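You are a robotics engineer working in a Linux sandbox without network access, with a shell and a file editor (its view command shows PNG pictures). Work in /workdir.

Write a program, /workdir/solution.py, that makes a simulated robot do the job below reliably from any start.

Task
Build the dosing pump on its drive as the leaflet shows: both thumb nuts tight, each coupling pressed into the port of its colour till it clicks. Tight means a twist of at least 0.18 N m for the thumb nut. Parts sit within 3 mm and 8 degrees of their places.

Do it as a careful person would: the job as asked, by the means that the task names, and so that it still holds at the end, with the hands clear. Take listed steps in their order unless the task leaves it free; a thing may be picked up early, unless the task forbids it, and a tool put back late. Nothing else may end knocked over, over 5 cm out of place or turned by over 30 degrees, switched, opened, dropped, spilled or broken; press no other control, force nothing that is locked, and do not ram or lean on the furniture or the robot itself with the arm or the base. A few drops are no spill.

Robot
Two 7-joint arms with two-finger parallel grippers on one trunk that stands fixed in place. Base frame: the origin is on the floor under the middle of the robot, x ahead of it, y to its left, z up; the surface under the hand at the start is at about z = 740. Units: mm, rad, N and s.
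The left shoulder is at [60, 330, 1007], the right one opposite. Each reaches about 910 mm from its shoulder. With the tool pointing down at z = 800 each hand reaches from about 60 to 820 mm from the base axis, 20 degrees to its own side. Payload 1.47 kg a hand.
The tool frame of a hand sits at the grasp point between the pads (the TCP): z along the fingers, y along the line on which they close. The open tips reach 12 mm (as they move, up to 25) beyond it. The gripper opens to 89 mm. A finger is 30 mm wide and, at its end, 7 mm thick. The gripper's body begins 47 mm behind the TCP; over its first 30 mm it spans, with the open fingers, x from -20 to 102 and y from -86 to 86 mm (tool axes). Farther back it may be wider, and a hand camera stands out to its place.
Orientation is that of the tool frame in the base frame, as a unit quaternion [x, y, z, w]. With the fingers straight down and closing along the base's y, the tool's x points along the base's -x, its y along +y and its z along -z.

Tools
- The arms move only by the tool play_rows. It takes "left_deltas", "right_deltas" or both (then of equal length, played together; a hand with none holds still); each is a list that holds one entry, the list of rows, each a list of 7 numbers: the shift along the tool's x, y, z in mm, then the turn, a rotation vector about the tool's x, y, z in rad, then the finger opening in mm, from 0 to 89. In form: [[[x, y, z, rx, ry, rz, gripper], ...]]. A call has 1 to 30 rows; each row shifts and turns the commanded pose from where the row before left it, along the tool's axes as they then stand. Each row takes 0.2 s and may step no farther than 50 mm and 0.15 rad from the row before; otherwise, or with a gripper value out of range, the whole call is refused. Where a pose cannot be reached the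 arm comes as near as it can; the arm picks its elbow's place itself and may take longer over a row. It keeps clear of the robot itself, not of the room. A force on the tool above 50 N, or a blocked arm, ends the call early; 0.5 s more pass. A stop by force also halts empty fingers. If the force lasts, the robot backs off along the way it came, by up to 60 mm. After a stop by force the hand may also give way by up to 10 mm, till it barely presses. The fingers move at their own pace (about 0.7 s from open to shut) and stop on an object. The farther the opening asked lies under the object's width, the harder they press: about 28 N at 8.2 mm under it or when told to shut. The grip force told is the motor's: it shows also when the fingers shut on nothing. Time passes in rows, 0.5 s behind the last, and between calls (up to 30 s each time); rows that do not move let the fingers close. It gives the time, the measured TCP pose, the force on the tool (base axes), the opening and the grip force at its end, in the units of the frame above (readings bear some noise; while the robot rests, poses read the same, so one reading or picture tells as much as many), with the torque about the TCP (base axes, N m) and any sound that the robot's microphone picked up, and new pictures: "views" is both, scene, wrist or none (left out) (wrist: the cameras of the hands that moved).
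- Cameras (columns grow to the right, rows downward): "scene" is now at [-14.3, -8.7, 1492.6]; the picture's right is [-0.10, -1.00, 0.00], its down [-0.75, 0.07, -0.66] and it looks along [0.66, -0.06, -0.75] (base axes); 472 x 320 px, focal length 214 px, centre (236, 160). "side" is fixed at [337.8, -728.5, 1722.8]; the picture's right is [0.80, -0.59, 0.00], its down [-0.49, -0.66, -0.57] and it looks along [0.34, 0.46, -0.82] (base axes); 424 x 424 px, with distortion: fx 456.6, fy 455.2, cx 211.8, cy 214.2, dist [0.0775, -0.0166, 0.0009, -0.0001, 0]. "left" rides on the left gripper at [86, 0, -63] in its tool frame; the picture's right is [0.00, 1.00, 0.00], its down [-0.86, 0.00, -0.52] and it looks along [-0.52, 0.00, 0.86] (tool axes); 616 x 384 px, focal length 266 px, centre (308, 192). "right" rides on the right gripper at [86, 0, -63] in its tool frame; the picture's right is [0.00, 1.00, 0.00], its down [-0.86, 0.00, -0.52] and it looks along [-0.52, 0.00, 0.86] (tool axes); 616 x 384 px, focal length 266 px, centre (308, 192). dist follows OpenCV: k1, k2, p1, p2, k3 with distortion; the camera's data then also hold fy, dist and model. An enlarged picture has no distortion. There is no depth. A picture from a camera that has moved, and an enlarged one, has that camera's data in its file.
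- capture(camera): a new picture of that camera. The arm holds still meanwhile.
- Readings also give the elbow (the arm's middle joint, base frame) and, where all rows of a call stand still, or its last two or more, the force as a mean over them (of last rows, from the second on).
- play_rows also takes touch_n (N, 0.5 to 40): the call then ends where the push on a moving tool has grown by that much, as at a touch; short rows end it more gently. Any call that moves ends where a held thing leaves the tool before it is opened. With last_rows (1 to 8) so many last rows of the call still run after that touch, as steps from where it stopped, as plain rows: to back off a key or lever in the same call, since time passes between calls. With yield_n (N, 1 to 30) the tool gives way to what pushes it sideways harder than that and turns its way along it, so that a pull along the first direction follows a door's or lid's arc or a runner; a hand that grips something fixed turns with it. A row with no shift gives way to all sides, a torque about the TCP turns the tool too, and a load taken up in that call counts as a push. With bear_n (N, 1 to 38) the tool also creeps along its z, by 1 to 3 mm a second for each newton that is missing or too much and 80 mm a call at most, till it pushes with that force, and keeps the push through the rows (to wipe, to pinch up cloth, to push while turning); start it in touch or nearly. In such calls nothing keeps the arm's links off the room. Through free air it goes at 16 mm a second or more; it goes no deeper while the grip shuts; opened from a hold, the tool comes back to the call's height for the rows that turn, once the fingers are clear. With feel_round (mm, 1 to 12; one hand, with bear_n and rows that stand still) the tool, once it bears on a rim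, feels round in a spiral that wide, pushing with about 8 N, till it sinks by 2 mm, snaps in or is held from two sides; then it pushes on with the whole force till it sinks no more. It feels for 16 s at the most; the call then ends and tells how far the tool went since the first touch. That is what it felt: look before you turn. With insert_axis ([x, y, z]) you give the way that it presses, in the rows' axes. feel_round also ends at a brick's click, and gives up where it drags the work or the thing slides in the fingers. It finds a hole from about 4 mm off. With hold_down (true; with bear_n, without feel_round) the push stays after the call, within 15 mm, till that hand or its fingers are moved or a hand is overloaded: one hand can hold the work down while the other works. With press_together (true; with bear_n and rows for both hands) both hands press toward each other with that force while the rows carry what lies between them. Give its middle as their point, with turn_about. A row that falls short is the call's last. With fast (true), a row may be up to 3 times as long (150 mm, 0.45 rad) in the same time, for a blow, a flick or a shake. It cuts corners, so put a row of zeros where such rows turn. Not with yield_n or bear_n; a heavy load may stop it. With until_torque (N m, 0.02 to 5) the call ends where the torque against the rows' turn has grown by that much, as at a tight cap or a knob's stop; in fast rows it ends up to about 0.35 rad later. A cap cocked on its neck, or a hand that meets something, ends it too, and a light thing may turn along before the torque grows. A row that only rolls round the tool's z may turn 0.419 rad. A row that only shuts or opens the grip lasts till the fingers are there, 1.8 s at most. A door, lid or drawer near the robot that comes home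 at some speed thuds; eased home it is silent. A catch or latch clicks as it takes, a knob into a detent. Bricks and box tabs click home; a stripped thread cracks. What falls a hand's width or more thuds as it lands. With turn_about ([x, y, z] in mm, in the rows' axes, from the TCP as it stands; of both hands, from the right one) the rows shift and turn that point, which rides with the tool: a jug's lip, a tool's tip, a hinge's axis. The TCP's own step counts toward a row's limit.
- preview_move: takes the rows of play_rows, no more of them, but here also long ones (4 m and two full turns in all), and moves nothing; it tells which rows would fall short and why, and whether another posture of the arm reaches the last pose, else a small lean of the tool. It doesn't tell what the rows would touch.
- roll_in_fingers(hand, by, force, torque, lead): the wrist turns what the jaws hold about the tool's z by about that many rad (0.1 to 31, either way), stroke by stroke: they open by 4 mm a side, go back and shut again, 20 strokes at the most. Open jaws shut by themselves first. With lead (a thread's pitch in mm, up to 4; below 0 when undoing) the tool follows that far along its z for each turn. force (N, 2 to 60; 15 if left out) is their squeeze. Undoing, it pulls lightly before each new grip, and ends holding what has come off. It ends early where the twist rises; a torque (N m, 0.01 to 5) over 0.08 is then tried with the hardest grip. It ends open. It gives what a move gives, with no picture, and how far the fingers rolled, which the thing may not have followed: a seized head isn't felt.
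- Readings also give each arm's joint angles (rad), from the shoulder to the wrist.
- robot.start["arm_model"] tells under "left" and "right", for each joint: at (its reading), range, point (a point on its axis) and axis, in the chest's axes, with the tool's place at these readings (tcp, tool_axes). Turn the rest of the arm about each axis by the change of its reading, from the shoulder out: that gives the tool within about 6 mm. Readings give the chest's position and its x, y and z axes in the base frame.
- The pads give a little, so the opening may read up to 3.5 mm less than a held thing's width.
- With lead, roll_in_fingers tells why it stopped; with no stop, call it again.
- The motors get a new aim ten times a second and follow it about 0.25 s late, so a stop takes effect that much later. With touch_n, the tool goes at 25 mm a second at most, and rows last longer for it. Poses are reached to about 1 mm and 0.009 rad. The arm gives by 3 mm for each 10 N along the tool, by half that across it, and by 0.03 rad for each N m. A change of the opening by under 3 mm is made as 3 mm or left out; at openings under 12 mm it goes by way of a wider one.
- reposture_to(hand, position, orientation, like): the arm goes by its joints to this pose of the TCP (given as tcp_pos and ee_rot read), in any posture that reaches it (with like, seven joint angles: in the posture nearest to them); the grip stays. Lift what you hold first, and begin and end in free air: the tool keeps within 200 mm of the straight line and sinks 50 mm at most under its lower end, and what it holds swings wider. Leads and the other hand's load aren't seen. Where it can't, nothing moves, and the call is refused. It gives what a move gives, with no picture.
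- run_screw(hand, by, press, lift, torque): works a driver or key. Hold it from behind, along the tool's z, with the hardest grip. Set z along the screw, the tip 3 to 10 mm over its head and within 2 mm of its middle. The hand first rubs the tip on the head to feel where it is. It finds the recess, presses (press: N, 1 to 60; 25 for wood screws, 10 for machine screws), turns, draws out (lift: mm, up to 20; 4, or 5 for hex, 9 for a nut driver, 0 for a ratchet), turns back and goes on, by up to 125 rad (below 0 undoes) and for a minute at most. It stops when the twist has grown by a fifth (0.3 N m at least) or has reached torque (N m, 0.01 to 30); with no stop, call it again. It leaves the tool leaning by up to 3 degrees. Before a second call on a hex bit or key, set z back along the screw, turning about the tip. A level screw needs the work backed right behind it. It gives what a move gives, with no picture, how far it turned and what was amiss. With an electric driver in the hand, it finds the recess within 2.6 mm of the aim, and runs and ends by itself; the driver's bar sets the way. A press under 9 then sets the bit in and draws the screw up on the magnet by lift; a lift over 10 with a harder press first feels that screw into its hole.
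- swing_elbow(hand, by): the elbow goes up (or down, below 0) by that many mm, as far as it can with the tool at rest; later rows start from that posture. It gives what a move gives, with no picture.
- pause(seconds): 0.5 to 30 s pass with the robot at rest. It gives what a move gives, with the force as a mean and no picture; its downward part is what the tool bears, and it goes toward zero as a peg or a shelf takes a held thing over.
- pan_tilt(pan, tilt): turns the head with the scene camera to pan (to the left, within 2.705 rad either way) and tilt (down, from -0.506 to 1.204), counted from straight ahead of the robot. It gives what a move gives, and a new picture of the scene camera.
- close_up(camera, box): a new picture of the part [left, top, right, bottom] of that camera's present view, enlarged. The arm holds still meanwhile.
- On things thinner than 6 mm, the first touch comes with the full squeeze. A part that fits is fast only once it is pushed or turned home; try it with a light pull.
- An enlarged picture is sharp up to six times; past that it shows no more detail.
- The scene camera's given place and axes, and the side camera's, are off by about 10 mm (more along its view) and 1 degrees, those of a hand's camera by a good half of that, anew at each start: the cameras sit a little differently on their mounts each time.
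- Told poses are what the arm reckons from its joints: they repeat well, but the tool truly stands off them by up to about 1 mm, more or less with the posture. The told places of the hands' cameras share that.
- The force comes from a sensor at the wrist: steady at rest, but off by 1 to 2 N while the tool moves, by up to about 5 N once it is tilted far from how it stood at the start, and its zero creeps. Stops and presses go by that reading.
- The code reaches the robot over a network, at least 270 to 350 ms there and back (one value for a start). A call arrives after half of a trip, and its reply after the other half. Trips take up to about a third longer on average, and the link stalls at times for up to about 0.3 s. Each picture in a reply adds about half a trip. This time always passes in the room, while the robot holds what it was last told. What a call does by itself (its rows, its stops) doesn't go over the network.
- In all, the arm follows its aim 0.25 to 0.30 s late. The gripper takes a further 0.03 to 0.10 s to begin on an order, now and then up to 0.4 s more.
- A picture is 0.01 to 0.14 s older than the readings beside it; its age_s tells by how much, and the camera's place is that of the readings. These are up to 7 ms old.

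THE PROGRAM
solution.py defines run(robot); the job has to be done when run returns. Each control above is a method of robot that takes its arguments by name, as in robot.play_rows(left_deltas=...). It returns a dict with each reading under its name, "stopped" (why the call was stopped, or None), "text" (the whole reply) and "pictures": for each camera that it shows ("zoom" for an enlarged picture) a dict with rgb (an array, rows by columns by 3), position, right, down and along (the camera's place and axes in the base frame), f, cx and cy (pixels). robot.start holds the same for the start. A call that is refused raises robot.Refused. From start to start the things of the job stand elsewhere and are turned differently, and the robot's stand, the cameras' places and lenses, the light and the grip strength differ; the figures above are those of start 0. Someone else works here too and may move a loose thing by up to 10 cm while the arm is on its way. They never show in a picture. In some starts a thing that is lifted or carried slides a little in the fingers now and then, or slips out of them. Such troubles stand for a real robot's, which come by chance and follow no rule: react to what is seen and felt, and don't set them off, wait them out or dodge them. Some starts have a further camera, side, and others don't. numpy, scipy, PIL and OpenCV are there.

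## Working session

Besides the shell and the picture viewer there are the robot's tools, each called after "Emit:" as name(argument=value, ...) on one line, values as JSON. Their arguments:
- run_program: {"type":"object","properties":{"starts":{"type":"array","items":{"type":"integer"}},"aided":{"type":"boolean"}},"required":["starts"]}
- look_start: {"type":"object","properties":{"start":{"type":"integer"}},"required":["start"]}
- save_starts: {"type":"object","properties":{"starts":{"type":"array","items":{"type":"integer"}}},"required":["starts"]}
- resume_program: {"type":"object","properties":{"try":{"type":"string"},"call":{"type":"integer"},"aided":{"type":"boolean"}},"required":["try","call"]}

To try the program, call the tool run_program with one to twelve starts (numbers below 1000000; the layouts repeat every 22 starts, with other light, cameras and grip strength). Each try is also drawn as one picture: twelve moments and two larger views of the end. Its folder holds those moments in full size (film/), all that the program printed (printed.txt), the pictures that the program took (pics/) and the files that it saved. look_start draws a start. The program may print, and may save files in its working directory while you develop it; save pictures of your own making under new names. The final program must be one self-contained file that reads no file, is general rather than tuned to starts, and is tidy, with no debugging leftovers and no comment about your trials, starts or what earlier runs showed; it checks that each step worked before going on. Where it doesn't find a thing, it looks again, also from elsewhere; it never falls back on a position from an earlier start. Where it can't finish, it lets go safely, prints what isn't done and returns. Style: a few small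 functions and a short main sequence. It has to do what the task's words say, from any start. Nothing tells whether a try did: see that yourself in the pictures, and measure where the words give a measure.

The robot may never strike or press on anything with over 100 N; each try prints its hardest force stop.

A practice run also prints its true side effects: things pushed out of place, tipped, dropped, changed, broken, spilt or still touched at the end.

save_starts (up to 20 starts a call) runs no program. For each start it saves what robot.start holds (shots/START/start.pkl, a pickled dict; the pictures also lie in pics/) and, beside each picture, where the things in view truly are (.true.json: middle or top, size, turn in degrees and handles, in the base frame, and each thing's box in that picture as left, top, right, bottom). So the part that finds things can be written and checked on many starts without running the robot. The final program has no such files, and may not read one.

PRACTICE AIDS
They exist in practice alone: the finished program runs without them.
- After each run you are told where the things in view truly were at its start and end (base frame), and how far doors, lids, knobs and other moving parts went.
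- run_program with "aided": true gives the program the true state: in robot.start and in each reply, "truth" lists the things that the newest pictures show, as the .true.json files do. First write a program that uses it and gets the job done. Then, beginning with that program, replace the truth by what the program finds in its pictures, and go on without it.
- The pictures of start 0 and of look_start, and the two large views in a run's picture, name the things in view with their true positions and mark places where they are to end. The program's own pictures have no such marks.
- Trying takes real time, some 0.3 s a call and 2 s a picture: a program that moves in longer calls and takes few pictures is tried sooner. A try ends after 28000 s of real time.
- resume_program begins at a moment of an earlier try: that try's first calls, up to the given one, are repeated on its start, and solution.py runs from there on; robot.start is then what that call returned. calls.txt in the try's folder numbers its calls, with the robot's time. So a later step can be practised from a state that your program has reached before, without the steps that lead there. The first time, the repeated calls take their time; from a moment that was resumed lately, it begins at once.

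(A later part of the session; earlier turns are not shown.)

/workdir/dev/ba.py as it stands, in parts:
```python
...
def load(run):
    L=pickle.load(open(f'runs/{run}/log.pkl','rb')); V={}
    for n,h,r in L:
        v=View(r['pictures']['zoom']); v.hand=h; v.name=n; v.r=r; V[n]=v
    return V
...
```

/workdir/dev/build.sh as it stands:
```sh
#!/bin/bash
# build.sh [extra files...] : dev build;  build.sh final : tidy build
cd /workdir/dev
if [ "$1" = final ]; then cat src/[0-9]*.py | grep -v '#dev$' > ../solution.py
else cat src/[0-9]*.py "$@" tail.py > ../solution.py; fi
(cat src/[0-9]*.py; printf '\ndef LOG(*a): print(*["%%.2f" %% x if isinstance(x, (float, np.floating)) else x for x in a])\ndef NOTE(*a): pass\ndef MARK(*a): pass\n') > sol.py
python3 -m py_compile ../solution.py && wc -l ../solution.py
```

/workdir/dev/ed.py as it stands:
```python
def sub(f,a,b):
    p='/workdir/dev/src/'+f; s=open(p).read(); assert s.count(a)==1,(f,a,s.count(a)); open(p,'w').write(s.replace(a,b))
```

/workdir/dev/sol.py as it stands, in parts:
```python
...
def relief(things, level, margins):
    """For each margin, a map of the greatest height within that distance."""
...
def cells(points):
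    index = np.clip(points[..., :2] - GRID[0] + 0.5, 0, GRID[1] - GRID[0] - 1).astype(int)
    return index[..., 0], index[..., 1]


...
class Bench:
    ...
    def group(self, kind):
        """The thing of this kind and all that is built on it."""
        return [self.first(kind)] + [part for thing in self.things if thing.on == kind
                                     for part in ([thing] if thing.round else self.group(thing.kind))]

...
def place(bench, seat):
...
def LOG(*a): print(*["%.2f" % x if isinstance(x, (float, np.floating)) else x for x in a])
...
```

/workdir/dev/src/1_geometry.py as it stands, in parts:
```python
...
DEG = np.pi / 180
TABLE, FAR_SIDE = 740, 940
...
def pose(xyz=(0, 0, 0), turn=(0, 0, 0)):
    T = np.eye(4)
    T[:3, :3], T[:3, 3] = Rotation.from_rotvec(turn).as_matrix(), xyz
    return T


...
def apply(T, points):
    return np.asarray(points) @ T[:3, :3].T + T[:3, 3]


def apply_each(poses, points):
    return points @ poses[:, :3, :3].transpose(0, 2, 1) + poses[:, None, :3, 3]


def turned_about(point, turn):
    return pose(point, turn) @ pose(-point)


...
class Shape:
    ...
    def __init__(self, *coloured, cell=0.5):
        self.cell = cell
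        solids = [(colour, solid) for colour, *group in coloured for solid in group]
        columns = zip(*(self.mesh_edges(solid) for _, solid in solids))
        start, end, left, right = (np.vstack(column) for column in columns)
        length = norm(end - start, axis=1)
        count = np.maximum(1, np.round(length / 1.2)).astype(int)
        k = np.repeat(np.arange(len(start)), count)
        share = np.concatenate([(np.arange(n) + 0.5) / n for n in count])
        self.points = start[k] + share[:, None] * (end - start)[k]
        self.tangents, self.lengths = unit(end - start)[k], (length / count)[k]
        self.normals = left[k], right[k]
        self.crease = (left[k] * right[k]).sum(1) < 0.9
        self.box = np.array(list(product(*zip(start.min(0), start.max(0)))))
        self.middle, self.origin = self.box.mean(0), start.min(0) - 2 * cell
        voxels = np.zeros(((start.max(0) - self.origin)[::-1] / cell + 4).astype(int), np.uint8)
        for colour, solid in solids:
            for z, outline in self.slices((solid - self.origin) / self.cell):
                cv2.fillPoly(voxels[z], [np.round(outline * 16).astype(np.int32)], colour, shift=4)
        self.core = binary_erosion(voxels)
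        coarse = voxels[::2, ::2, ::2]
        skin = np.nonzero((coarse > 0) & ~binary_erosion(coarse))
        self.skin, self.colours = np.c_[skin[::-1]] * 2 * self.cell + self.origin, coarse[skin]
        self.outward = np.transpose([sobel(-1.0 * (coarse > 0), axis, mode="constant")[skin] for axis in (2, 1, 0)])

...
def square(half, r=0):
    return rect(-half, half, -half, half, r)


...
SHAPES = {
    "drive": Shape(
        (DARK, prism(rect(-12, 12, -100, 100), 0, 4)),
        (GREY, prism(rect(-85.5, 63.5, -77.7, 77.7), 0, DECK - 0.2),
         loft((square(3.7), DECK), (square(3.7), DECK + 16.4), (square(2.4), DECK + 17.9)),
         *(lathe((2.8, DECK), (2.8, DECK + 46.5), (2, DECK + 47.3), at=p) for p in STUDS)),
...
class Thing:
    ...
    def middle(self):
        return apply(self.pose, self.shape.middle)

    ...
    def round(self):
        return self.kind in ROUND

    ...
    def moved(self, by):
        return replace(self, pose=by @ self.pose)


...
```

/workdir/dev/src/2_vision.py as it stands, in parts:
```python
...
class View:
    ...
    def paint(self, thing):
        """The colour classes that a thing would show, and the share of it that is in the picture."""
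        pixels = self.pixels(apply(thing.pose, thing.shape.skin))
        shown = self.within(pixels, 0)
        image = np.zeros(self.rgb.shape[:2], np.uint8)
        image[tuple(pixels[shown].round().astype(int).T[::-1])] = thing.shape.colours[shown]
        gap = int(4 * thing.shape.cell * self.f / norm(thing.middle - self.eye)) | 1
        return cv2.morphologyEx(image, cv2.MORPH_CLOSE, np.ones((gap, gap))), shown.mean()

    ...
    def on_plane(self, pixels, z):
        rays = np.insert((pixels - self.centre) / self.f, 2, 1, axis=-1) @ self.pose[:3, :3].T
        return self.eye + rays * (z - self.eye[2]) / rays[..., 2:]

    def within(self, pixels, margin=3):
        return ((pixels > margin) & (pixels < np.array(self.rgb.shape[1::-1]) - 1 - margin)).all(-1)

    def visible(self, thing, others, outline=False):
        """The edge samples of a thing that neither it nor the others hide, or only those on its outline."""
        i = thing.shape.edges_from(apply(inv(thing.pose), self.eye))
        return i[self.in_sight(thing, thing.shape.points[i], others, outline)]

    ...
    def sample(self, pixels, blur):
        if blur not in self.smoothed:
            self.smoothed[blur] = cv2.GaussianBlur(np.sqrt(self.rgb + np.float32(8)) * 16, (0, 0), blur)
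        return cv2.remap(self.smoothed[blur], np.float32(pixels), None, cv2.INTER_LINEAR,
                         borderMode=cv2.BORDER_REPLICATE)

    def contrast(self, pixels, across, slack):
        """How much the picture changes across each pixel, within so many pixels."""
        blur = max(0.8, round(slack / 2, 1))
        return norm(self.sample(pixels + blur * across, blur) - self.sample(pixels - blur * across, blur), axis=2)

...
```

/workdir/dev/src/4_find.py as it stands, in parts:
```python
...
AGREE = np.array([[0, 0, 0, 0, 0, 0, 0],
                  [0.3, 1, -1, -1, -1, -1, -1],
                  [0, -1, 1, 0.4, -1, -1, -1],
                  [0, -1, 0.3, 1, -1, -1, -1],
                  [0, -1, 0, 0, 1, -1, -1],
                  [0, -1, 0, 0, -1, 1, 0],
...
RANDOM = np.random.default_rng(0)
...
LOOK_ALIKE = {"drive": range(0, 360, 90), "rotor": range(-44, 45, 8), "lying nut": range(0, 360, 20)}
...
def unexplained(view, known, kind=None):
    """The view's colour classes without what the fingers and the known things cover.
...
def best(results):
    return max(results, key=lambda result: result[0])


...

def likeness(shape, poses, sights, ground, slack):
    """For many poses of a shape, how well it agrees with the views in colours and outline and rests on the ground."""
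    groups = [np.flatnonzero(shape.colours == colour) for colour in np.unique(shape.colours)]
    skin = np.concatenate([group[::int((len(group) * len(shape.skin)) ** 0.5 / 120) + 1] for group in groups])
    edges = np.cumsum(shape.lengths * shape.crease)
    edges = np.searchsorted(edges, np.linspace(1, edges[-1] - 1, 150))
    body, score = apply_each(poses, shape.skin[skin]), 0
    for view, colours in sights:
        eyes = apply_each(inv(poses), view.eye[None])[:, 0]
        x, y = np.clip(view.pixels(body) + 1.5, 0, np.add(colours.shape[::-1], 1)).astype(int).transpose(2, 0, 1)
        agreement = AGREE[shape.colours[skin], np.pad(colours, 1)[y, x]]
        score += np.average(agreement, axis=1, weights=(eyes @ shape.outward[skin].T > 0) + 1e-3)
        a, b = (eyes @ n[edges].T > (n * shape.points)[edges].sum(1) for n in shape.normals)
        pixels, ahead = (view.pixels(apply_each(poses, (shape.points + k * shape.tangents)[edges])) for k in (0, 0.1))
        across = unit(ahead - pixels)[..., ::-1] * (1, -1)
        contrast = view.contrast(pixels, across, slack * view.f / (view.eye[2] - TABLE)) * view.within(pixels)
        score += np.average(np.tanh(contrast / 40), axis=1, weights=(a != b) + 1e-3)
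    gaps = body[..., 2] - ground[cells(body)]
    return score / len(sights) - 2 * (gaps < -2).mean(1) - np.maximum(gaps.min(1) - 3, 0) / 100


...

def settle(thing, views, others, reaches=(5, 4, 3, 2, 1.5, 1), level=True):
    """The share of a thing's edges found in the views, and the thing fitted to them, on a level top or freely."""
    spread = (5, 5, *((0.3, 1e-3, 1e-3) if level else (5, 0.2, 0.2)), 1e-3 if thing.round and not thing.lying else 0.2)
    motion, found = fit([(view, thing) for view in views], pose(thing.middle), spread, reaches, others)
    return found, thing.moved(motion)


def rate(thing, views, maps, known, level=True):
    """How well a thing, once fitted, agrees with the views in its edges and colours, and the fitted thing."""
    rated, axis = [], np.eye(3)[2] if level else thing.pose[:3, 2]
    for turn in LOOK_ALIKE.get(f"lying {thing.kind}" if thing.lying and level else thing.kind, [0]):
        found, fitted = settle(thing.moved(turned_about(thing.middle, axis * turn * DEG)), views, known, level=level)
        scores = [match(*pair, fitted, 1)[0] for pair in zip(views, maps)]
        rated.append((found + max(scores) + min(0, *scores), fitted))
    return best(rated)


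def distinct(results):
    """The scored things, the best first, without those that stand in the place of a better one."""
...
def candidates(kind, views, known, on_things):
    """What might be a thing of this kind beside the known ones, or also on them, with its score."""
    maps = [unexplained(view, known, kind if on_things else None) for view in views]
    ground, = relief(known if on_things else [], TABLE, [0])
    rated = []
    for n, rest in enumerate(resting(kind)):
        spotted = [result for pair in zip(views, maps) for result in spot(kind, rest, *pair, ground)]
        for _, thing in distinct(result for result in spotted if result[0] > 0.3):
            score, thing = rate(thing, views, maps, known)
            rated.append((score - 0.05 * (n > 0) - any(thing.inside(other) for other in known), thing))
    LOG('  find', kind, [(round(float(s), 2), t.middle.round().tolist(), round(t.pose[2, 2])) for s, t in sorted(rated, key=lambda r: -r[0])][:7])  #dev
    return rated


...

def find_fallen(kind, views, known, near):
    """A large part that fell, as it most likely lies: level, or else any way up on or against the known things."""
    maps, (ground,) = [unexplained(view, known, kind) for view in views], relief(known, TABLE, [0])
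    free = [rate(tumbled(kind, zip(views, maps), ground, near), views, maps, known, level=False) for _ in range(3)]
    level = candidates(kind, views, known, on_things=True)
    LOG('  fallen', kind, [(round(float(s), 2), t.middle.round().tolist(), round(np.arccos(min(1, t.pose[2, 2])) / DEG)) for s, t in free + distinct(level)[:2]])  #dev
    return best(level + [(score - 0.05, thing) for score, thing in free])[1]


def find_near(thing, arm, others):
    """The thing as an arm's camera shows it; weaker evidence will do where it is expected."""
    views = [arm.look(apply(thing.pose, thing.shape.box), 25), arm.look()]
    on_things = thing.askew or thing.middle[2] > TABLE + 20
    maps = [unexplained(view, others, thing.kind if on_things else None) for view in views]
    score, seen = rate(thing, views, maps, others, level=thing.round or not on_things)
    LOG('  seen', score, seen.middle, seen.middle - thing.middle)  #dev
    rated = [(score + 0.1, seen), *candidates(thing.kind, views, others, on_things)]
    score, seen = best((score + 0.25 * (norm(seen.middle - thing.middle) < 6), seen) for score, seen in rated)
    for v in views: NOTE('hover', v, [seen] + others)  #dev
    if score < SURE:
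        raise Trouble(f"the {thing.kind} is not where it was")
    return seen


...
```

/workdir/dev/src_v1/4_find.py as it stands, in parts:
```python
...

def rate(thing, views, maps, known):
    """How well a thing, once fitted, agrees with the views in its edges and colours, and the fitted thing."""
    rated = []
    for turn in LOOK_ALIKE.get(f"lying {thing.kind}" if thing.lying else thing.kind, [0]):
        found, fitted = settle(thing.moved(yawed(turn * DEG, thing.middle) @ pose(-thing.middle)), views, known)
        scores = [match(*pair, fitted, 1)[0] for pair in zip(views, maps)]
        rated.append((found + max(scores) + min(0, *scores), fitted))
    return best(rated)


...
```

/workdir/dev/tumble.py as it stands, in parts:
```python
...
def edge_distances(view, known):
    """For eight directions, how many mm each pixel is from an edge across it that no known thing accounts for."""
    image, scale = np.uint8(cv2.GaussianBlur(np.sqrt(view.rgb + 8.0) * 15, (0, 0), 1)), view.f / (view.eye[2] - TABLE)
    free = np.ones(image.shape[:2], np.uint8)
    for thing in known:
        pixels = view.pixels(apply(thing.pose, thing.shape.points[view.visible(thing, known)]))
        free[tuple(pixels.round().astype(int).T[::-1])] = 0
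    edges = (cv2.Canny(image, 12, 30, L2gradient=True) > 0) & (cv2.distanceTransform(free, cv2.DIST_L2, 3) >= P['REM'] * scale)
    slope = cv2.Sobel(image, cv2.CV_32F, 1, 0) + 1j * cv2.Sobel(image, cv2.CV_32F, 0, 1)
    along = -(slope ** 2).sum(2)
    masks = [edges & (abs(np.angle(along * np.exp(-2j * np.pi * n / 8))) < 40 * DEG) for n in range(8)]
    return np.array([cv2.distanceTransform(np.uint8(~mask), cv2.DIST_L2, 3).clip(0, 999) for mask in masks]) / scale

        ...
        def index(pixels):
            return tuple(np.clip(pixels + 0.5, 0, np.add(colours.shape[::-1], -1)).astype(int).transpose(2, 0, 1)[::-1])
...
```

```bash
cd /workdir; ls runs | tail -22; for r in runs/061* runs/062*; do echo == $r; grep -E "seen|grip|TROUBLE|DROP|fallen|cost" $r/dev.txt | awk '/DROP/{f=1} f' | grep -vE "roller" | cut -c1-170 | head -0; done; cat dev/story.py | head -40; cat dev/drops.py | head -40
```

```text
056_start61
056_start62
056_start63
057_start100
058_start101
058_start102
058_start103
058_start104
058_start105
058_start106
058_start107
058_start108
058_start109
058_start110
059_start100
060_start100
061_start101
062_start111
062_start112
062_start113
062_start114
062_start115
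== runs/061_start101
== runs/062_start111
== runs/062_start112
== runs/062_start113
== runs/062_start114
== runs/062_start115
"""story.py RUN kind: estimates against truth after a drop"""
from drops import *
k=sys.argv[2]; ims=[]
for f in sorted(glob.glob(f'/workdir/runs/{sys.argv[1]}*/dev.txt')):
    run=f.split('/')[-2]; L,N,M=notes(run); ev=[]; last=None
    for n in N:
        if n['tag'] in('study','hover') and L[n['call']][0]=='close_up':
            th=[Thing(*t) for t in n['things'] if t[0]==k and not t[2]]
            if not th or n['tag']=='hover' and n['things'][0][0]!=k or n['tag']=='study' and n['things'][-1][0]!=k: continue
            th=th[0]; t=None
            for i in range(n['call'],max(0,n['call']-25),-1):
                x=[x for x in (L[i][2].get('truth') or []) if x['name']==NAME[k]] if isinstance(L[i][2],dict) and L[i][2].get('pictures') else []
                if x: t=x[0]; break
            s='%s t%d/%d d%.0f'%(n['tag'][0].upper(),np.arccos(min(1,th.pose[2,2]))/DEG,t['tilt'],norm(th.middle-t['centre'])) if t else '?'
            if s!=last or n['call']-ev[-1][0]>8:
                ev.append((n['call'],s))
            last=s
    for m in re.finditer(r'\[(\d+)\] (TROUBLE .*%s.*|DROP %s|nudge %s|%s \[.*cost.*)'%(k,k,k,k),open(f).read()):
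        ev.append((int(m[1]),re.sub(r'%s \[.*cost (\d+).*lean (\d+)\S*'%k,r'c\1 l\2',m[2]).replace('TROUBLE the %s '%k,'!')))
    print(run[-3:],' | '.join('%d %s'%e for e in sorted(ev)))
"""drops.py RUN...: landings after each harness drop"""
import sys,re; sys.path.insert(0,'/workdir/dev')
from show import *
NAME={'rotor':'pump rotor','plate':'rotor plate','housing':'pump housing','cassette':'tube cassette','cover':'pump cover'}
def landings(runs):
    for r in runs:
      for f in sorted(glob.glob(f'/workdir/runs/{int(r):03d}_*/dev.txt')):
        run=f.split('/')[-2]; L,N,M=notes(run)
        for m in re.finditer(r'\[(\d+)\] DROP (\w+) (\S+)',open(f).read()):
            c,k=int(m[1]),m[2]; t=None
            for i in range(c+2,min(len(L),c+40)):
                x=[x for x in (L[i][2].get('truth') or []) if x['name']==NAME.get(k)] if isinstance(L[i][2],dict) and L[i][2].get('pictures') else []
                if x: t=x[0]; break
            yield run,L,N,c,k,float(m[3]),t
if __name__=='__main__':
    ims=[]
    for run,L,N,c,k,d,t in landings(sys.argv[1:]):
        print(run,c,k,round(d),t and ([int(v) for v in t['centre']],t['tilt'],int(t['yaw'])))
        n=[n for n in N if n['call'] and c<n['call']<c+20 and L[n['call']][0]=='capture']
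        if n and t and t['tilt']>3:
            im=view_of(L,n[-1])[0].rgb.copy(); cv2.putText(im,f"{run[-3:]} {c} {k} {t['tilt']}",(5,30),0,1,(255,0,255),2); ims.append(im)
    sheet(ims,'/tmp/s.png',4,0.75)
```

```bash
cd /workdir; awk '/DROP plate/{f=1} f' runs/062*112/dev.txt | cut -c1-190 | grep -v "  find " | head -50
```

```text
[173] DROP plate 102.83 [583.31 -53.47 837.17]
[173] TROUBLE dropped 102
[181]   seat drive 0.45 [-0.18 -0.48 -0.66] [ 0.09  0.07 -0.11]
[181]   seat rotor 0.47 [ 0.22 -0.17  0.  ] [-0.02  0.03  0.03]
[181]   inspect edges 0.13 colours 0.23 height 0.21
[200]   fallen plate [(1.03, [583.0, -69.0, 754.0], 117), (0.96, [583.0, -69.0, 755.0], 118), (1.01, [584.0, -70.0, 754.0], 116), (0.93, [585.0, -62.0, 750.0], 0), (0.3, [824.0, -825.0, 750.
[207]   fallen plate [(1.01, [584.0, -69.0, 751.0], 116), (0.74, [583.0, -54.0, 758.0], 63), (1.02, [584.0, -69.0, 750.0], 116), (0.65, [586.0, -62.0, 750.0], 0)]
[208] plate [584.07 -68.58 749.68] left cost 14.53 width 47 lean 8.73 relay
[212]   seen 0.70 [582.4  -69.95 748.85] [-1.68 -1.37 -0.82]
[214]   grip 43.10 47 [-1.   0.4  0.4]
[216]   load 0.66 [ 2.7  -0.26  1.39] [ 0.13 -7.3   0.53] [0.19 0.61 0.28 0.23 0.17 0.07 0.09 0.07 0.56 0.63 0.66]
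[227]   lower 15 left 4.05 [-1.3  0.6 -3.4] True
[247]   fallen plate [(1.56, [460.0, -139.0, 749.0], 179), (1.58, [460.0, -139.0, 749.0], 179), (1.57, [460.0, -139.0, 749.0], 179), (1.14, [456.0, -155.0, 750.0], 0), (1.12, [458.0, -135.0,
[254]   fallen plate [(1.51, [460.0, -140.0, 749.0], 180), (1.51, [460.0, -140.0, 749.0], 180), (1.48, [460.0, -140.0, 751.0], 175), (1.02, [455.0, -125.0, 750.0], 0), (0.93, [456.0, -145.0,
[255] plate [ 459.7  -139.61  748.76] left cost 21.70 width 47 lean 0.13 relay
[259]   seen 1.55 [ 458.31 -140.19  749.06] [-1.4  -0.59  0.3 ]
[261]   grip 42.80 47 [-1.8  1.2  2.1]
[261] TROUBLE the plate is not in the fingers
[272]   seat drive 0.53 [-0.2   0.16 -0.3 ] [-0.06  0.04  0.1 ]
[272]   seat rotor 0.46 [ 0.18 -0.08  0.03] [-0.02  0.02 -0.01]
[272]   inspect edges 0.13 colours 0.23 height -0.11
[292]   fallen plate [(1.56, [460.0, -139.0, 749.0], 179), (1.56, [460.0, -139.0, 749.0], 179), (1.54, [461.0, -139.0, 749.0], 179), (1.13, [458.0, -136.0, 750.0], 0), (1.13, [456.0, -156.0,
[299]   fallen plate [(1.49, [460.0, -140.0, 748.0], 180), (1.48, [461.0, -140.0, 750.0], 175), (1.46, [461.0, -140.0, 750.0], 175), (1.0, [456.0, -125.0, 750.0], 0), (0.83, [457.0, -145.0, 
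[300] plate [ 460.26 -139.61  748.23] left cost 21.71 width 47 lean 25.18 relay
[304]   seen 1.72 [ 459.42 -139.99  747.54] [-0.84 -0.38 -0.69]
[306]   grip 42.80 47 [-1.5  1.2 -1.8]
[306] TROUBLE the plate is not in the fingers
[317]   seat drive 0.51 [0.07 0.3  0.41] [-0.1   0.05 -0.  ]
[317]   seat rotor 0.47 [ 0.05 -0.04  0.04] [-0.02  0.03 -0.02]
[317]   inspect edges 0.13 colours 0.24 height 0.26
[337]   fallen plate [(1.56, [461.0, -140.0, 749.0], 179), (1.56, [461.0, -140.0, 749.0], 179), (1.57, [460.0, -140.0, 749.0], 179), (1.15, [456.0, -156.0, 750.0], 0), (1.08, [457.0, -136.0,
[344]   fallen plate [(1.48, [461.0, -141.0, 751.0], 175), (1.48, [461.0, -141.0, 751.0], 175), (1.48, [461.0, -141.0, 751.0], 175), (1.0, [456.0, -125.0, 750.0], 0), (0.87, [457.0, -146.0, 
[345] plate [ 460.81 -140.76  750.72] left cost 21.73 width 47 lean 4.79 relay
[349]   seen 1.52 [ 459.36 -140.04  748.29] [-1.45  0.72 -2.43]
[351]   grip 42.80 47 [-1.4  1.2 -0.5]
[351] TROUBLE the plate is not in the fingers
[362]   seat drive 0.50 [-0.05 -0.1  -0.1 ] [-0.12  0.03  0.02]
[362]   seat rotor 0.48 [ 0.01 -0.03  0.02] [-0.01  0.03 -0.  ]
[362]   inspect edges 0.13 colours 0.26 height 2.05
[382]   fallen plate [(1.55, [460.0, -140.0, 749.0], 179), (1.56, [460.0, -140.0, 749.0], 179), (1.56, [460.0, -139.0, 749.0], 178), (1.13, [457.0, -136.0, 751.0], 0), (1.12, [456.0, -156.0,
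[389]   fallen plate [(1.44, [460.0, -141.0, 751.0], 175), (1.44, [460.0, -141.0, 751.0], 175), (1.46, [460.0, -141.0, 751.0], 175), (1.03, [456.0, -125.0, 750.0], 0), (0.84, [457.0, -146.0,
[390] plate [ 460.43 -140.82  750.54] right cost 21.47 width 47 lean 11.23 relay
[393]   seen 1.52 [ 458.21 -140.76  748.9 ] [-2.23  0.06 -1.64]
[395]   grip 42.80 47 [-0.2 -0.5 -0.2]
[395] TROUBLE the plate is not in the fingers
```

```bash
cd /workdir/dev; cp -r src src_v2; cat > /tmp/e.py <<'EOF'
from ed import sub
import re
s=open('src/4_find.py').read()
a=s.index('def likeness('); b=s.index('def settle(')
s=s[:a]+s[b:]
a=s.index('def find_fallen('); b=s.index('def find_near(')
s=s[:a]+s[b:]
s+='''

# ---------------------------------------------------------------- finding a large part that fell

def edge_distances(view, known):
    """For eight directions, how many mm each pixel is from an edge along it that no known thing accounts for."""
    image = np.uint8(cv2.GaussianBlur(np.sqrt(view.rgb + 8.0) * 15, (0, 0), 1))
    free, scale = np.ones(image.shape[:2], np.uint8), view.f / (view.eye[2] - TABLE)
    for thing in known:
        pixels = view.pixels(apply(thing.pose, thing.shape.points[view.visible(thing, known)]))
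        free[tuple(pixels.round().astype(int).T[::-1])] = 0
    edges = cv2.Canny(image, 12, 30, L2gradient=True) * (cv2.distanceTransform(free, cv2.DIST_L2, 3) >= 2 * scale)
    along = -np.square(cv2.Sobel(image, cv2.CV_32F, 1, 0) + 1j * cv2.Sobel(image, cv2.CV_32F, 0, 1)).sum(2)
    gaps = [(edges == 0) | (abs(np.angle(along / np.exp(2j * np.pi * n / 8))) > 40 * DEG) for n in range(8)]
    return np.array([cv2.distanceTransform(np.uint8(gap), cv2.DIST_L2, 3).clip(0, 999) for gap in gaps]) / scale


def likeness(shape, poses, sights, ground, slack):
    """For many poses of a shape, how well it agrees with the views in colours and outline and rests on the ground."""
    groups = [np.flatnonzero(shape.colours == colour) for colour in np.unique(shape.colours)]
    skin = np.concatenate([group[::int((len(group) * len(shape.skin)) ** 0.5 / 120) + 1] for group in groups])
    edges = np.cumsum(shape.lengths * shape.crease)
    edges = np.searchsorted(edges, np.linspace(1, edges[-1] - 1, 150))
    body, score = apply_each(poses, shape.skin[skin]), 0
    for view, colours, distances in sights:
        eyes, pixels = apply_each(inv(poses), view.eye[None])[:, 0], view.pixels(body)
        agreement = AGREE[shape.colours[skin], colours[view.index(pixels)]] * view.within(pixels)
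        score += np.average(agreement, axis=1, weights=(eyes @ shape.outward[skin].T > 0) + 1e-3)
        a, b = (eyes @ n[edges].T > (n * shape.points)[edges].sum(1) for n in shape.normals)
        pixels, ahead = (view.pixels(apply_each(poses, (shape.points + k * shape.tangents)[edges])) for k in (0, 0.1))
        way = np.round(np.angle((ahead - pixels) @ (1, 1j)) * 8 / np.pi).astype(int) % 8
        hits = view.within(pixels) / (1 + (distances[(way, *view.index(pixels))] / slack) ** 2)
        score += ((4 * hits - 1) * (a != b)).mean(1)
    gaps = body[..., 2] - ground[cells(body)]
    return score / len(sights) - 2 * (gaps < -2).mean(1) - np.maximum(gaps.min(1) - 3, 0) / 100


def guesses(shape, sights, near, n=400):
    """Random poses, many of them fairly level, that put a point of a shape on a pixel of its colour near a place."""
    for (view, left_over, _), colour in product(sights, np.unique(shape.colours)):
        for pixels in (np.argwhere(colours == colour)[:, ::-1] for colours in (left_over, view.colours)):
            spots = view.on_plane(pixels, RANDOM.uniform(TABLE, TABLE + 120, (len(pixels), 1)))
            spots = RANDOM.choice(np.vstack([near, spots[norm((spots - near)[:, :2], axis=1) < 250]]), n)
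            turns = Rotation.from_quat(RANDOM.normal(0, RANDOM.lognormal((0, 0.7), 1, (n, 2)).repeat(2, 1)))
            points = RANDOM.choice(shape.skin[shape.colours == colour], n)
            yield from map(pose, spots - turns.apply(points), turns.as_rotvec())


def tumbled(kind, sights, ground, near):
    """How a part may lie near a place, any way up: the best guesses are varied and culled, ever more finely."""
    shape = SHAPES[kind]
    poses = np.array(list(guesses(shape, sights, near)))[:, None]
    for count, step in zip(np.geomspace(300, 4, 28).astype(int), np.geomspace(shape.radius / 5, 0.7, 28)):
        scores = likeness(shape, poses.reshape(-1, 4, 4), sights, ground, 1 + step / 2).reshape(poses.shape[:2])
        kept = np.argsort(-scores.max(1))[:count]
        steps = RANDOM.normal(0, step, (min(2400 // count, 60), 6))
        steps *= RANDOM.random(steps.shape) < np.linspace(0, 1, len(steps))[:, None] ** 0.5
        poses = poses[kept, scores.argmax(1)[kept], None] @ np.array(
            [pose(step[:3]) @ turned_about(shape.middle, 2 * step[3:] / shape.radius) for step in steps])
    flipped = kind == "housing" and poses[0, 0, 2, 2] < 0
    return Thing(kind, poses[0, 0] @ turned_about(shape.middle, (np.pi * flipped, 0, 0)))


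def nearest(views, place, count):
    """The numbers of the views that show a place best."""
    return np.argsort([norm(view.eye - place + (60, 0, 0)) for view in views])[:count]


def find_fallen(kind, views, known, near):
    """How a part most likely lies: level anywhere, or else any way up near a place; with its likeness."""
    def judged(thing, bonus):
        showing = [sight for sight in sights if sight[0].within(sight[0].pixels(thing.middle))] or sights
        return likeness(thing.shape, thing.pose[None], showing, ground, 1.5).item() + bonus, thing

    ground, = relief(known, TABLE, [0])
    sights = [(view, unexplained(view, known, kind), edge_distances(view, known)) for view in views]
    free = [judged(tumbled(kind, [sights[i] for i in nearest(views, near, 4)], ground, near), 0) for _ in range(3)]
    level = [judged(thing, 0.15) for _, thing in candidates(kind, views, known, on_things=True)]
    LOG('  fallen', kind, [(round(float(s), 2), t.middle.round().tolist(), round(np.arccos(min(1, t.pose[2, 2])) / DEG)) for s, t in free + distinct(level)[:2]])  #dev
    return best(free + level)
'''
open('src/4_find.py','w').write(s)
sub('4_find.py','''def rate(thing, views, maps, known, level=True):''','''def rate(thing, views, maps, known):''')
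sub('4_find.py','''    rated, axis = [], np.eye(3)[2] if level else thing.pose[:3, 2]
    for turn in LOOK_ALIKE.get(f"lying {thing.kind}" if thing.lying and level else thing.kind, [0]):
        found, fitted = settle(thing.moved(turned_about(thing.middle, axis * turn * DEG)), views, known, level=level)
''','''    rated = []
    for turn in LOOK_ALIKE.get(f"lying {thing.kind}" if thing.lying else thing.kind, [0]):
        found, fitted = settle(thing.moved(turned_about(thing.middle, (0, 0, turn * DEG))), views, known)
''')
sub('1_geometry.py','''        self.middle, self.origin = self.box.mean(0), start.min(0) - 2 * cell
''','''        self.middle, self.radius, self.origin = self.box.mean(0), norm(np.ptp(start, 0)) / 2, start.min(0) - 2 * cell
''')
sub('2_vision.py','''    def visible(self, thing, others, outline=False):''','''    def index(self, pixels):
        """The rows and columns of the picture that are nearest to the pixels."""
        return tuple(np.clip(pixels[..., 1 - k] + 0.5, 0, self.rgb.shape[k] - 1).astype(int) for k in (0, 1))

    def visible(self, thing, others, outline=False):''')
sub('2_vision.py','''        image[tuple(pixels[shown].round().astype(int).T[::-1])] = ''','''        image[self.index(pixels[shown])] = ''')
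sub('4_find.py','''        pixels = view.pixels(apply(thing.pose, thing.shape.points[view.visible(thing, known)]))
        free[tuple(pixels.round().astype(int).T[::-1])] = 0
''','''        free[view.index(view.pixels(apply(thing.pose, thing.shape.points[view.visible(thing, known)])))] = 0
''')
EOF
PYTHONPATH=. python3 /tmp/e.py; diff src_v1/2_vision.py src/2_vision.py; grep -n "def find_near" -A16 src_v1/4_find.py; ./build.sh; python3 - <<'EOF'
import pickle,sys
sys.path.insert(0,'.')
from show import *
C=pickle.load(open('/tmp/cases2.pkl','rb')); print([(j,c['kind'][:3],c['tag'][1],c['truth']['tilt']) for j,c in enumerate(C)])
C=pickle.load(open('/tmp/cases.pkl','rb')); print([(j,c['kind'][:3],c['truth']['tilt'],int(c['truth']['centre'][2])) for j,c in enumerate(C)])
EOF
```

```text
45c45
<         image[tuple(pixels[shown].round().astype(int).T[::-1])] = thing.shape.colours[shown]
---
>         image[self.index(pixels[shown])] = thing.shape.colours[shown]
53,55c53,55
<     def on_plane(self, pixel, z):
<         ray = self.pose[:3, :3] @ np.append((pixel - self.centre) / self.f, 1)
<         return self.eye + ray * (z - self.eye[2]) / ray[2]
---
>     def on_plane(self, pixels, z):
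>         rays = np.insert((pixels - self.centre) / self.f, 2, 1, axis=-1) @ self.pose[:3, :3].T
>         return self.eye + rays * (z - self.eye[2]) / rays[..., 2:]
59a60,63
>     def index(self, pixels):
>         """The rows and columns of the picture that are nearest to the pixels."""
>         return tuple(np.clip(pixels[..., 1 - k] + 0.5, 0, self.rgb.shape[k] - 1).astype(int) for k in (0, 1))
> 
88a93,97
>     def contrast(self, pixels, across, slack):
>         """How much the picture changes across each pixel, within so many pixels."""
>         blur = max(0.8, round(slack / 2, 1))
>         return norm(self.sample(pixels + blur * across, blur) - self.sample(pixels - blur * across, blur), axis=2)
> 
112,115c121,122
<             pixels = view.pixels(points @ motions[:, :3, :3].transpose(0, 2, 1) + motions[:, None, :3, 3])
<             blur = max(0.8, round(slack * scale / 2, 1))
<             a, b = (view.sample(pixels + k * blur * across, blur) for k in (-1, 1))
<             score += np.tanh(norm(a - b, axis=2) / 80) @ thing.shape.lengths[i]
---
>             contrast = view.contrast(view.pixels(apply_each(motions, points)), across, slack * scale)
>             score += np.tanh(contrast / 80) @ thing.shape.lengths[i]
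147:def find_near(thing, arm, others):
148-    """The thing as an arm's camera shows it; weaker evidence will do where it is expected."""
149-    views, on_things = [arm.look(apply(thing.pose, thing.shape.box), 25), arm.look()], thing.middle[2] > TABLE + 20
150-    maps = [unexplained(view, others, thing.kind if on_things else None) for view in views]
151-    score, seen = rate(thing, views, maps, others)
152-    LOG('  seen', score, seen.middle, seen.middle - thing.middle)  #dev
153-    rated = [(score + 0.1, seen), *candidates(thing.kind, views, others, on_things)]
154-    score, seen = best((score + 0.25 * (norm(seen.middle - thing.middle) < 6), seen) for score, seen in rated)
155-    for v in views: NOTE('hover', v, [seen] + others)  #dev
156-    if score < SURE:
157-        raise Trouble(f"the {thing.kind} is not where it was")
158-    return seen
159-
160-
161-def find_leaflet(views, drive):
162-    """The leaflet stands somewhere behind the drive, and mostly outside the views."""
163-    leaflet, maps = Thing("leaflet", drive.pose @ pose((235, 0, 0))), [unexplained(v, [drive]) for v in views]
1694 ../solution.py
[(0, 'cas', 'u', 69), (1, 'cas', 'u', 180), (2, 'cov', 'u', 0), (3, 'hou', 'u', 16), (4, 'pla', 'u', 134), (5, 'hou', 'u', 36), (6, 'pla', 'u', 9), (7, 'cov', 'u', 24), (8, 'cas', 'u', 180), (9, 'cas', 't', 180), (10, 'cas', 'u', 0), (11, 'cas', 't', 0), (12, 'rot', 'u', 0), (13, 'rot', 't', 0), (14, 'pla', 'u', 134), (15, 'pla', 't', 134), (16, 'rot', 'u', 0), (17, 'rot', 't', 0), (18, 'pla', 'u', 134), (19, 'pla', 't', 134), (20, 'pla', 'u', 180), (21, 'pla', 't', 180), (22, 'rot', 'u', 0), (23, 'rot', 't', 0), (24, 'pla', 'u', 134), (25, 'pla', 't', 134), (26, 'pla', 'u', 134), (27, 'pla', 't', 134), (28, 'rot', 'u', 180), (29, 'rot', 't', 180), (30, 'rot',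 'u', 0), (31, 'rot', 't', 0), (32, 'pla', 'u', 7), (33, 'pla', 't', 7), (34, 'rot', 'u', 0), (35, 'rot', 't', 0), (36, 'pla', 'u', 28), (37, 'pla', 't', 28)]
[(0, 'cas', 69, 782), (1, 'cas', 180, 752), (2, 'cov', 0, 750), (3, 'cov', 0, 750), (4, 'cov', 0, 750), (5, 'cov', 0, 750), (6, 'hou', 3, 756), (7, 'hou', 16, 822), (8, 'cov', 0, 750), (9, 'cov', 0, 750), (10, 'cov', 0, 750), (11, 'cov', 0, 750), (12, 'rot', 5, 811), (13, 'rot', 0, 808), (14, 'rot', 0, 808), (15, 'pla', 134, 751), (16, 'hou', 36, 800), (17, 'rot', 24, 820), (18, 'rot', 0, 808), (19, 'rot', 0, 808), (20, 'pla', 9, 808), (21, 'hou', 0, 753), (22, 'hou', 4, 757), (23, 'hou', 16, 822), (24, 'hou', 16, 823), (25, 'hou', 42, 782), (26, 'cov', 24, 778)]
```

```bash
cd /workdir/dev; cat > /tmp/e.py <<'EOF'
from ed import sub
sub('2_vision.py','''    def contrast(self, pixels, across, slack):
        """How much the picture changes across each pixel, within so many pixels."""
        blur = max(0.8, round(slack / 2, 1))
        return norm(self.sample(pixels + blur * across, blur) - self.sample(pixels - blur * across, blur), axis=2)

''','')
sub('2_vision.py','''            contrast = view.contrast(view.pixels(apply_each(motions, points)), across, slack * scale)
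            score += np.tanh(contrast / 80) @ thing.shape.lengths[i]
''','''            pixels, blur = view.pixels(apply_each(motions, points)), max(0.8, round(slack * scale / 2, 1))
            a, b = (view.sample(pixels + k * blur * across, blur) for k in (-1, 1))
            score += np.tanh(norm(a - b, axis=2) / 80) @ thing.shape.lengths[i]
''')
EOF
PYTHONPATH=. python3 /tmp/e.py; ./build.sh; cat > t_fallen.py <<'EOF'
import sys,time,io,contextlib; from show import *; import sol
from multiprocessing import Pool
cases=pickle.load(open('/tmp/cases2.pkl','rb'))+[dict(C,tag='survey',near=C['known'][0].middle) for j,C in enumerate(pickle.load(open('/tmp/cases.pkl','rb'))) if j in (3,6,8,10,21,22,25)]
sel=[j for j,C in enumerate(cases) if any(a in (str(j),C['kind'],'all',C['kind']+C['tag']) for a in sys.argv[1].split(','))]
def one(j):
    C=cases[j]; k=C['kind']; known=C['known']; t=C['truth']; near=C['near']
    t0=time.time(); lines=[]; sol.LOG=lambda *a: lines.append(a)
    s,th=sol.find_fallen(k,C['views'],known,near)
    f,t2=settle(th,C['views'],known,(2,1.5,1,1),level=False)
    d,tl=norm(th.middle-t['centre']),np.arccos(min(1,th.pose[2,2]))/DEG
    ok=d<25 if C['tag']=='survey' else d<7 and abs(tl-t['tilt'])<8
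    return f"{j} {k[:3]} {C['tag'][:3]} {t['tilt']} %.0fs %s s%.2f d%.1f t%.0f -> f%.2f d%.1f t%.0f "%(time.time()-t0,'ok' if ok else 'BAD',s,d,tl,f,norm(t2.middle-t['centre']),np.arccos(min(1,t2.pose[2,2]))/DEG)+' '.join('%.2f/%d/%d'%(a,norm(np.subtract(b,t['centre'])),c) for a,b,c in lines[-1][2])
with Pool(2) as p:
    for o in p.imap(one,sel,1): print(o)
EOF
OMP_NUM_THREADS=1 timeout 570 python3 t_fallen.py all
```

```text
1690 ../solution.py
0 cas sur 69 32s ok s0.80 d0.7 t69 -> f0.46 d0.5 t69 0.80/1/69 0.78/1/69 0.80/1/69 -0.24/67/0 -0.53/43/0
1 cas sur 180 32s ok s0.77 d1.9 t176 -> f0.24 d2.1 t177 0.73/1/176 0.74/3/173 0.77/2/176
2 cov sur 0 28s ok s1.43 d0.9 t0 -> f0.30 d0.9 t0 1.27/2/1 1.32/1/2 1.27/1/3 1.43/1/0
3 hou sur 16 23s ok s1.01 d3.4 t16 -> f0.43 d3.3 t16 1.01/3/16 0.98/2/16 0.98/2/16 0.38/8/0 -0.04/19/0
4 pla sur 134 21s ok s1.22 d1.8 t136 -> f0.50 d1.6 t135 1.22/2/136 1.19/5/121 1.09/15/59 0.92/407/0 0.58/2/0
5 hou sur 36 23s ok s1.00 d1.3 t36 -> f0.43 d1.8 t35 1.00/1/36 1.00/1/36 0.98/1/36 -0.04/6/0
6 pla sur 9 21s ok s0.27 d1.1 t9 -> f0.45 d0.7 t9 0.27/1/9 0.27/2/7 0.26/1/6 -1.00/459/0
7 cov sur 24 32s ok s1.73 d2.0 t24 -> f0.46 d1.6 t24 1.73/2/24 1.71/2/25 1.72/2/24 0.42/27/0 0.27/36/0
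8 cas sur 180 30s ok s0.67 d1.7 t175 -> f0.19 d1.8 t175 0.67/1/175 0.63/2/179 0.65/1/178
9 cas stu 180 20s ok s1.19 d6.7 t177 -> f0.51 d6.4 t178 1.19/7/177 1.18/6/178 1.18/7/177
10 cas sur 0 32s ok s1.26 d5.2 t0 -> f0.46 d5.2 t0 1.14/6/4 1.14/5/2 1.14/5/3 1.26/5/0
11 cas stu 0 21s ok s1.31 d4.9 t2 -> f0.48 d5.1 t1 1.31/5/2 1.29/5/2 1.28/5/0 1.16/4/0
12 rot sur 0 39s ok s1.08 d3.8 t0 -> f0.42 d3.8 t0 0.49/28/122 0.43/30/121 0.47/33/120 1.08/4/0 -0.66/234/0
13 rot stu 0 16s ok s1.69 d4.0 t0 -> f0.58 d4.0 t1 1.68/4/1 1.67/5/3 1.69/4/0 1.69/4/0
14 pla sur 134 22s ok s0.82 d11.5 t110 -> f0.23 d10.8 t111 0.82/11/110 0.68/14/72 0.70/14/71 0.21/3/0
15 pla stu 134 16s ok s1.21 d2.4 t133 -> f0.33 d2.6 t134 1.20/9/111 1.21/2/133 1.19/2/133 0.29/3/0
16 rot sur 0 41s ok s0.95 d1.7 t0 -> f0.37 d1.5 t0 0.81/2/2 0.79/3/3 0.82/2/3 0.95/1/0 -0.71/99/0
17 rot stu 0 17s ok s2.08 d1.4 t0 -> f0.61 d1.3 t0 1.96/1/1 1.95/1/0 1.95/1/1 2.08/1/0
18 pla sur 134 21s ok s0.60 d16.6 t47 -> f0.28 d16.4 t47 0.43/1/134 0.60/17/47 0.59/17/47 0.05/3/0 -0.47/798/0
19 pla stu 134 14s ok s1.04 d1.7 t133 -> f0.33 d1.8 t133 1.04/1/135 1.04/2/133 1.04/1/133 0.36/3/0
20 pla sur 180 21s ok s1.66 d1.1 t178 -> f0.56 d1.7 t179 1.64/1/177 1.66/1/178 1.61/1/176 0.76/5/0 0.39/15/0
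21 pla stu 180 14s ok s1.86 d1.5 t179 -> f0.61 d1.5 t180 1.85/1/180 1.83/1/175 1.86/1/179 0.76/15/0 0.73/5/0
22 rot sur 0 32s ok s0.75 d0.8 t0 -> f0.31 d0.5 t0 0.69/0/2 0.70/1/1 0.68/1/2 0.75/1/0 -0.68/157/0
23 rot stu 0 16s ok s1.76 d1.1 t1 -> f0.50 d1.8 t0 1.76/1/1 1.76/1/0 1.76/1/1 1.62/2/0
24 pla sur 134 19s ok s1.18 d0.5 t134 -> f0.46 d0.9 t133 1.16/1/134 1.18/0/134 1.16/0/135 0.29/14/0 0.27/760/0
25 pla stu 134 14s ok s1.38 d0.9 t134 -> f0.44 d0.8 t134 1.37/1/135 1.38/1/134 1.38/1/134 0.57/6/0 0.26/15/0
26 pla sur 134 19s ok s0.70 d17.8 t104 -> f0.29 d17.4 t103 0.70/18/104 0.64/14/77 0.61/13/81 -0.00/732/0 -0.27/1032/0
27 pla stu 134 14s ok s0.89 d2.0 t135 -> f0.57 d2.0 t135 0.89/2/135 0.89/2/135 0.88/2/135 -0.34/10/0
28 rot sur 180 29s ok s1.34 d2.3 t179 -> f0.43 d2.1 t180 1.32/1/175 1.32/1/176 1.34/2/179 0.84/1/0 0.51/13/0
29 rot stu 180 17s ok s1.49 d1.8 t175 -> f0.38 d1.5 t177 1.49/2/175 1.49/1/176 1.48/1/176 0.89/5/0 0.55/14/0
30 rot sur 0 21s ok s1.20 d1.8 t0 -> f0.37 d2.1 t0 1.13/1/3 1.13/1/2 1.12/2/0 1.20/2/0 -0.51/227/0
31 rot stu 0 11s ok s1.47 d1.6 t0 -> f0.38 d1.6 t0 1.44/1/1 1.45/1/0 1.46/1/1 1.47/1/0
32 pla sur 7 15s ok s0.54 d2.8 t11 -> f0.34 d2.5 t8 0.54/3/11 0.53/2/10 0.54/3/11 0.44/634/0 -0.25/135/0
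33 pla stu 7 11s ok s1.32 d2.9 t10 -> f0.59 d2.2 t7 1.32/2/10 1.32/2/8 1.31/2/8 -0.04/66/0
34 rot sur 0 32s ok s1.23 d1.8 t0 -> f0.40 d1.6 t0 1.13/3/3 1.20/1/6 1.13/1/3 1.23/2/0 -0.50/104/0
35 rot stu 0 12s ok s1.83 d1.3 t0 -> f0.55 d1.3 t0 1.72/1/1 1.71/1/2 1.72/1/2 1.83/1/0
36 pla sur 28 19s ok s0.21 d2.5 t32 -> f0.29 d2.2 t31 0.21/2/32 0.18/2/30 0.19/3/31
37 pla stu 28 13s ok s0.73 d0.4 t26 -> f0.39 d0.6 t27 0.73/0/26 0.72/1/27 0.72/1/27
38 cov sur 0 26s ok s1.44 d0.4 t0 -> f0.31 d0.5 t0 1.26/1/2 1.23/2/3 1.26/2/2 1.44/0/0multiprocessing.pool.RemoteTraceback: 
"""
Traceback (most recent call last):
  File "/workdir/dev/t_fallen.py", line 8, in one
    s,th=sol.find_fallen(k,C['views'],known,near)
         ~~~~~~~~~~~~~~~^^^^^^^^^^^^^^^^^^^^^^^^^
  File "/workdir/dev/sol.py", line 838, in find_fallen
    free = [judged(tumbled(kind, [sights[i] for i in nearest(views, near, 4)], ground, near), 0) for _ in range(3)]
                   ~~~~~~~^^^^^^^^^^^^^^^^^^^^^^^^^^^^^^^^^^^^^^^^^^^^^^^^^^^^^^^^^^^^^^^^^^
  File "/workdir/dev/sol.py", line 815, in tumbled
    scores = likeness(shape, poses.reshape(-1, 4, 4), sights, ground, 1 + step / 2).reshape(poses.shape[:2])
             ~~~~~~~~^^^^^^^^^^^^^^^^^^^^^^^^^^^^^^^^^^^^^^^^^^^^^^^^^^^^^^^^^^^^^^
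  File "/workdir/dev/sol.py", line 796, in likeness
    return score / len(sights) - 2 * (gaps < -2).mean(1) - np.maximum(gaps.min(1) - 3, 0) / 100
           ~~~~~~^~~~~~~~~~~~~
ZeroDivisionError: division by zero
"""

The above exception was the direct cause of the following exception:

Traceback (most recent call last):
  File "/workdir/dev/t_fallen.py", line 14, in <module>
    for o in p.imap(one,sel,1): print(o)
             ~~~~~~^^^^^^^^^^^
ZeroDivisionError: division by zero
```

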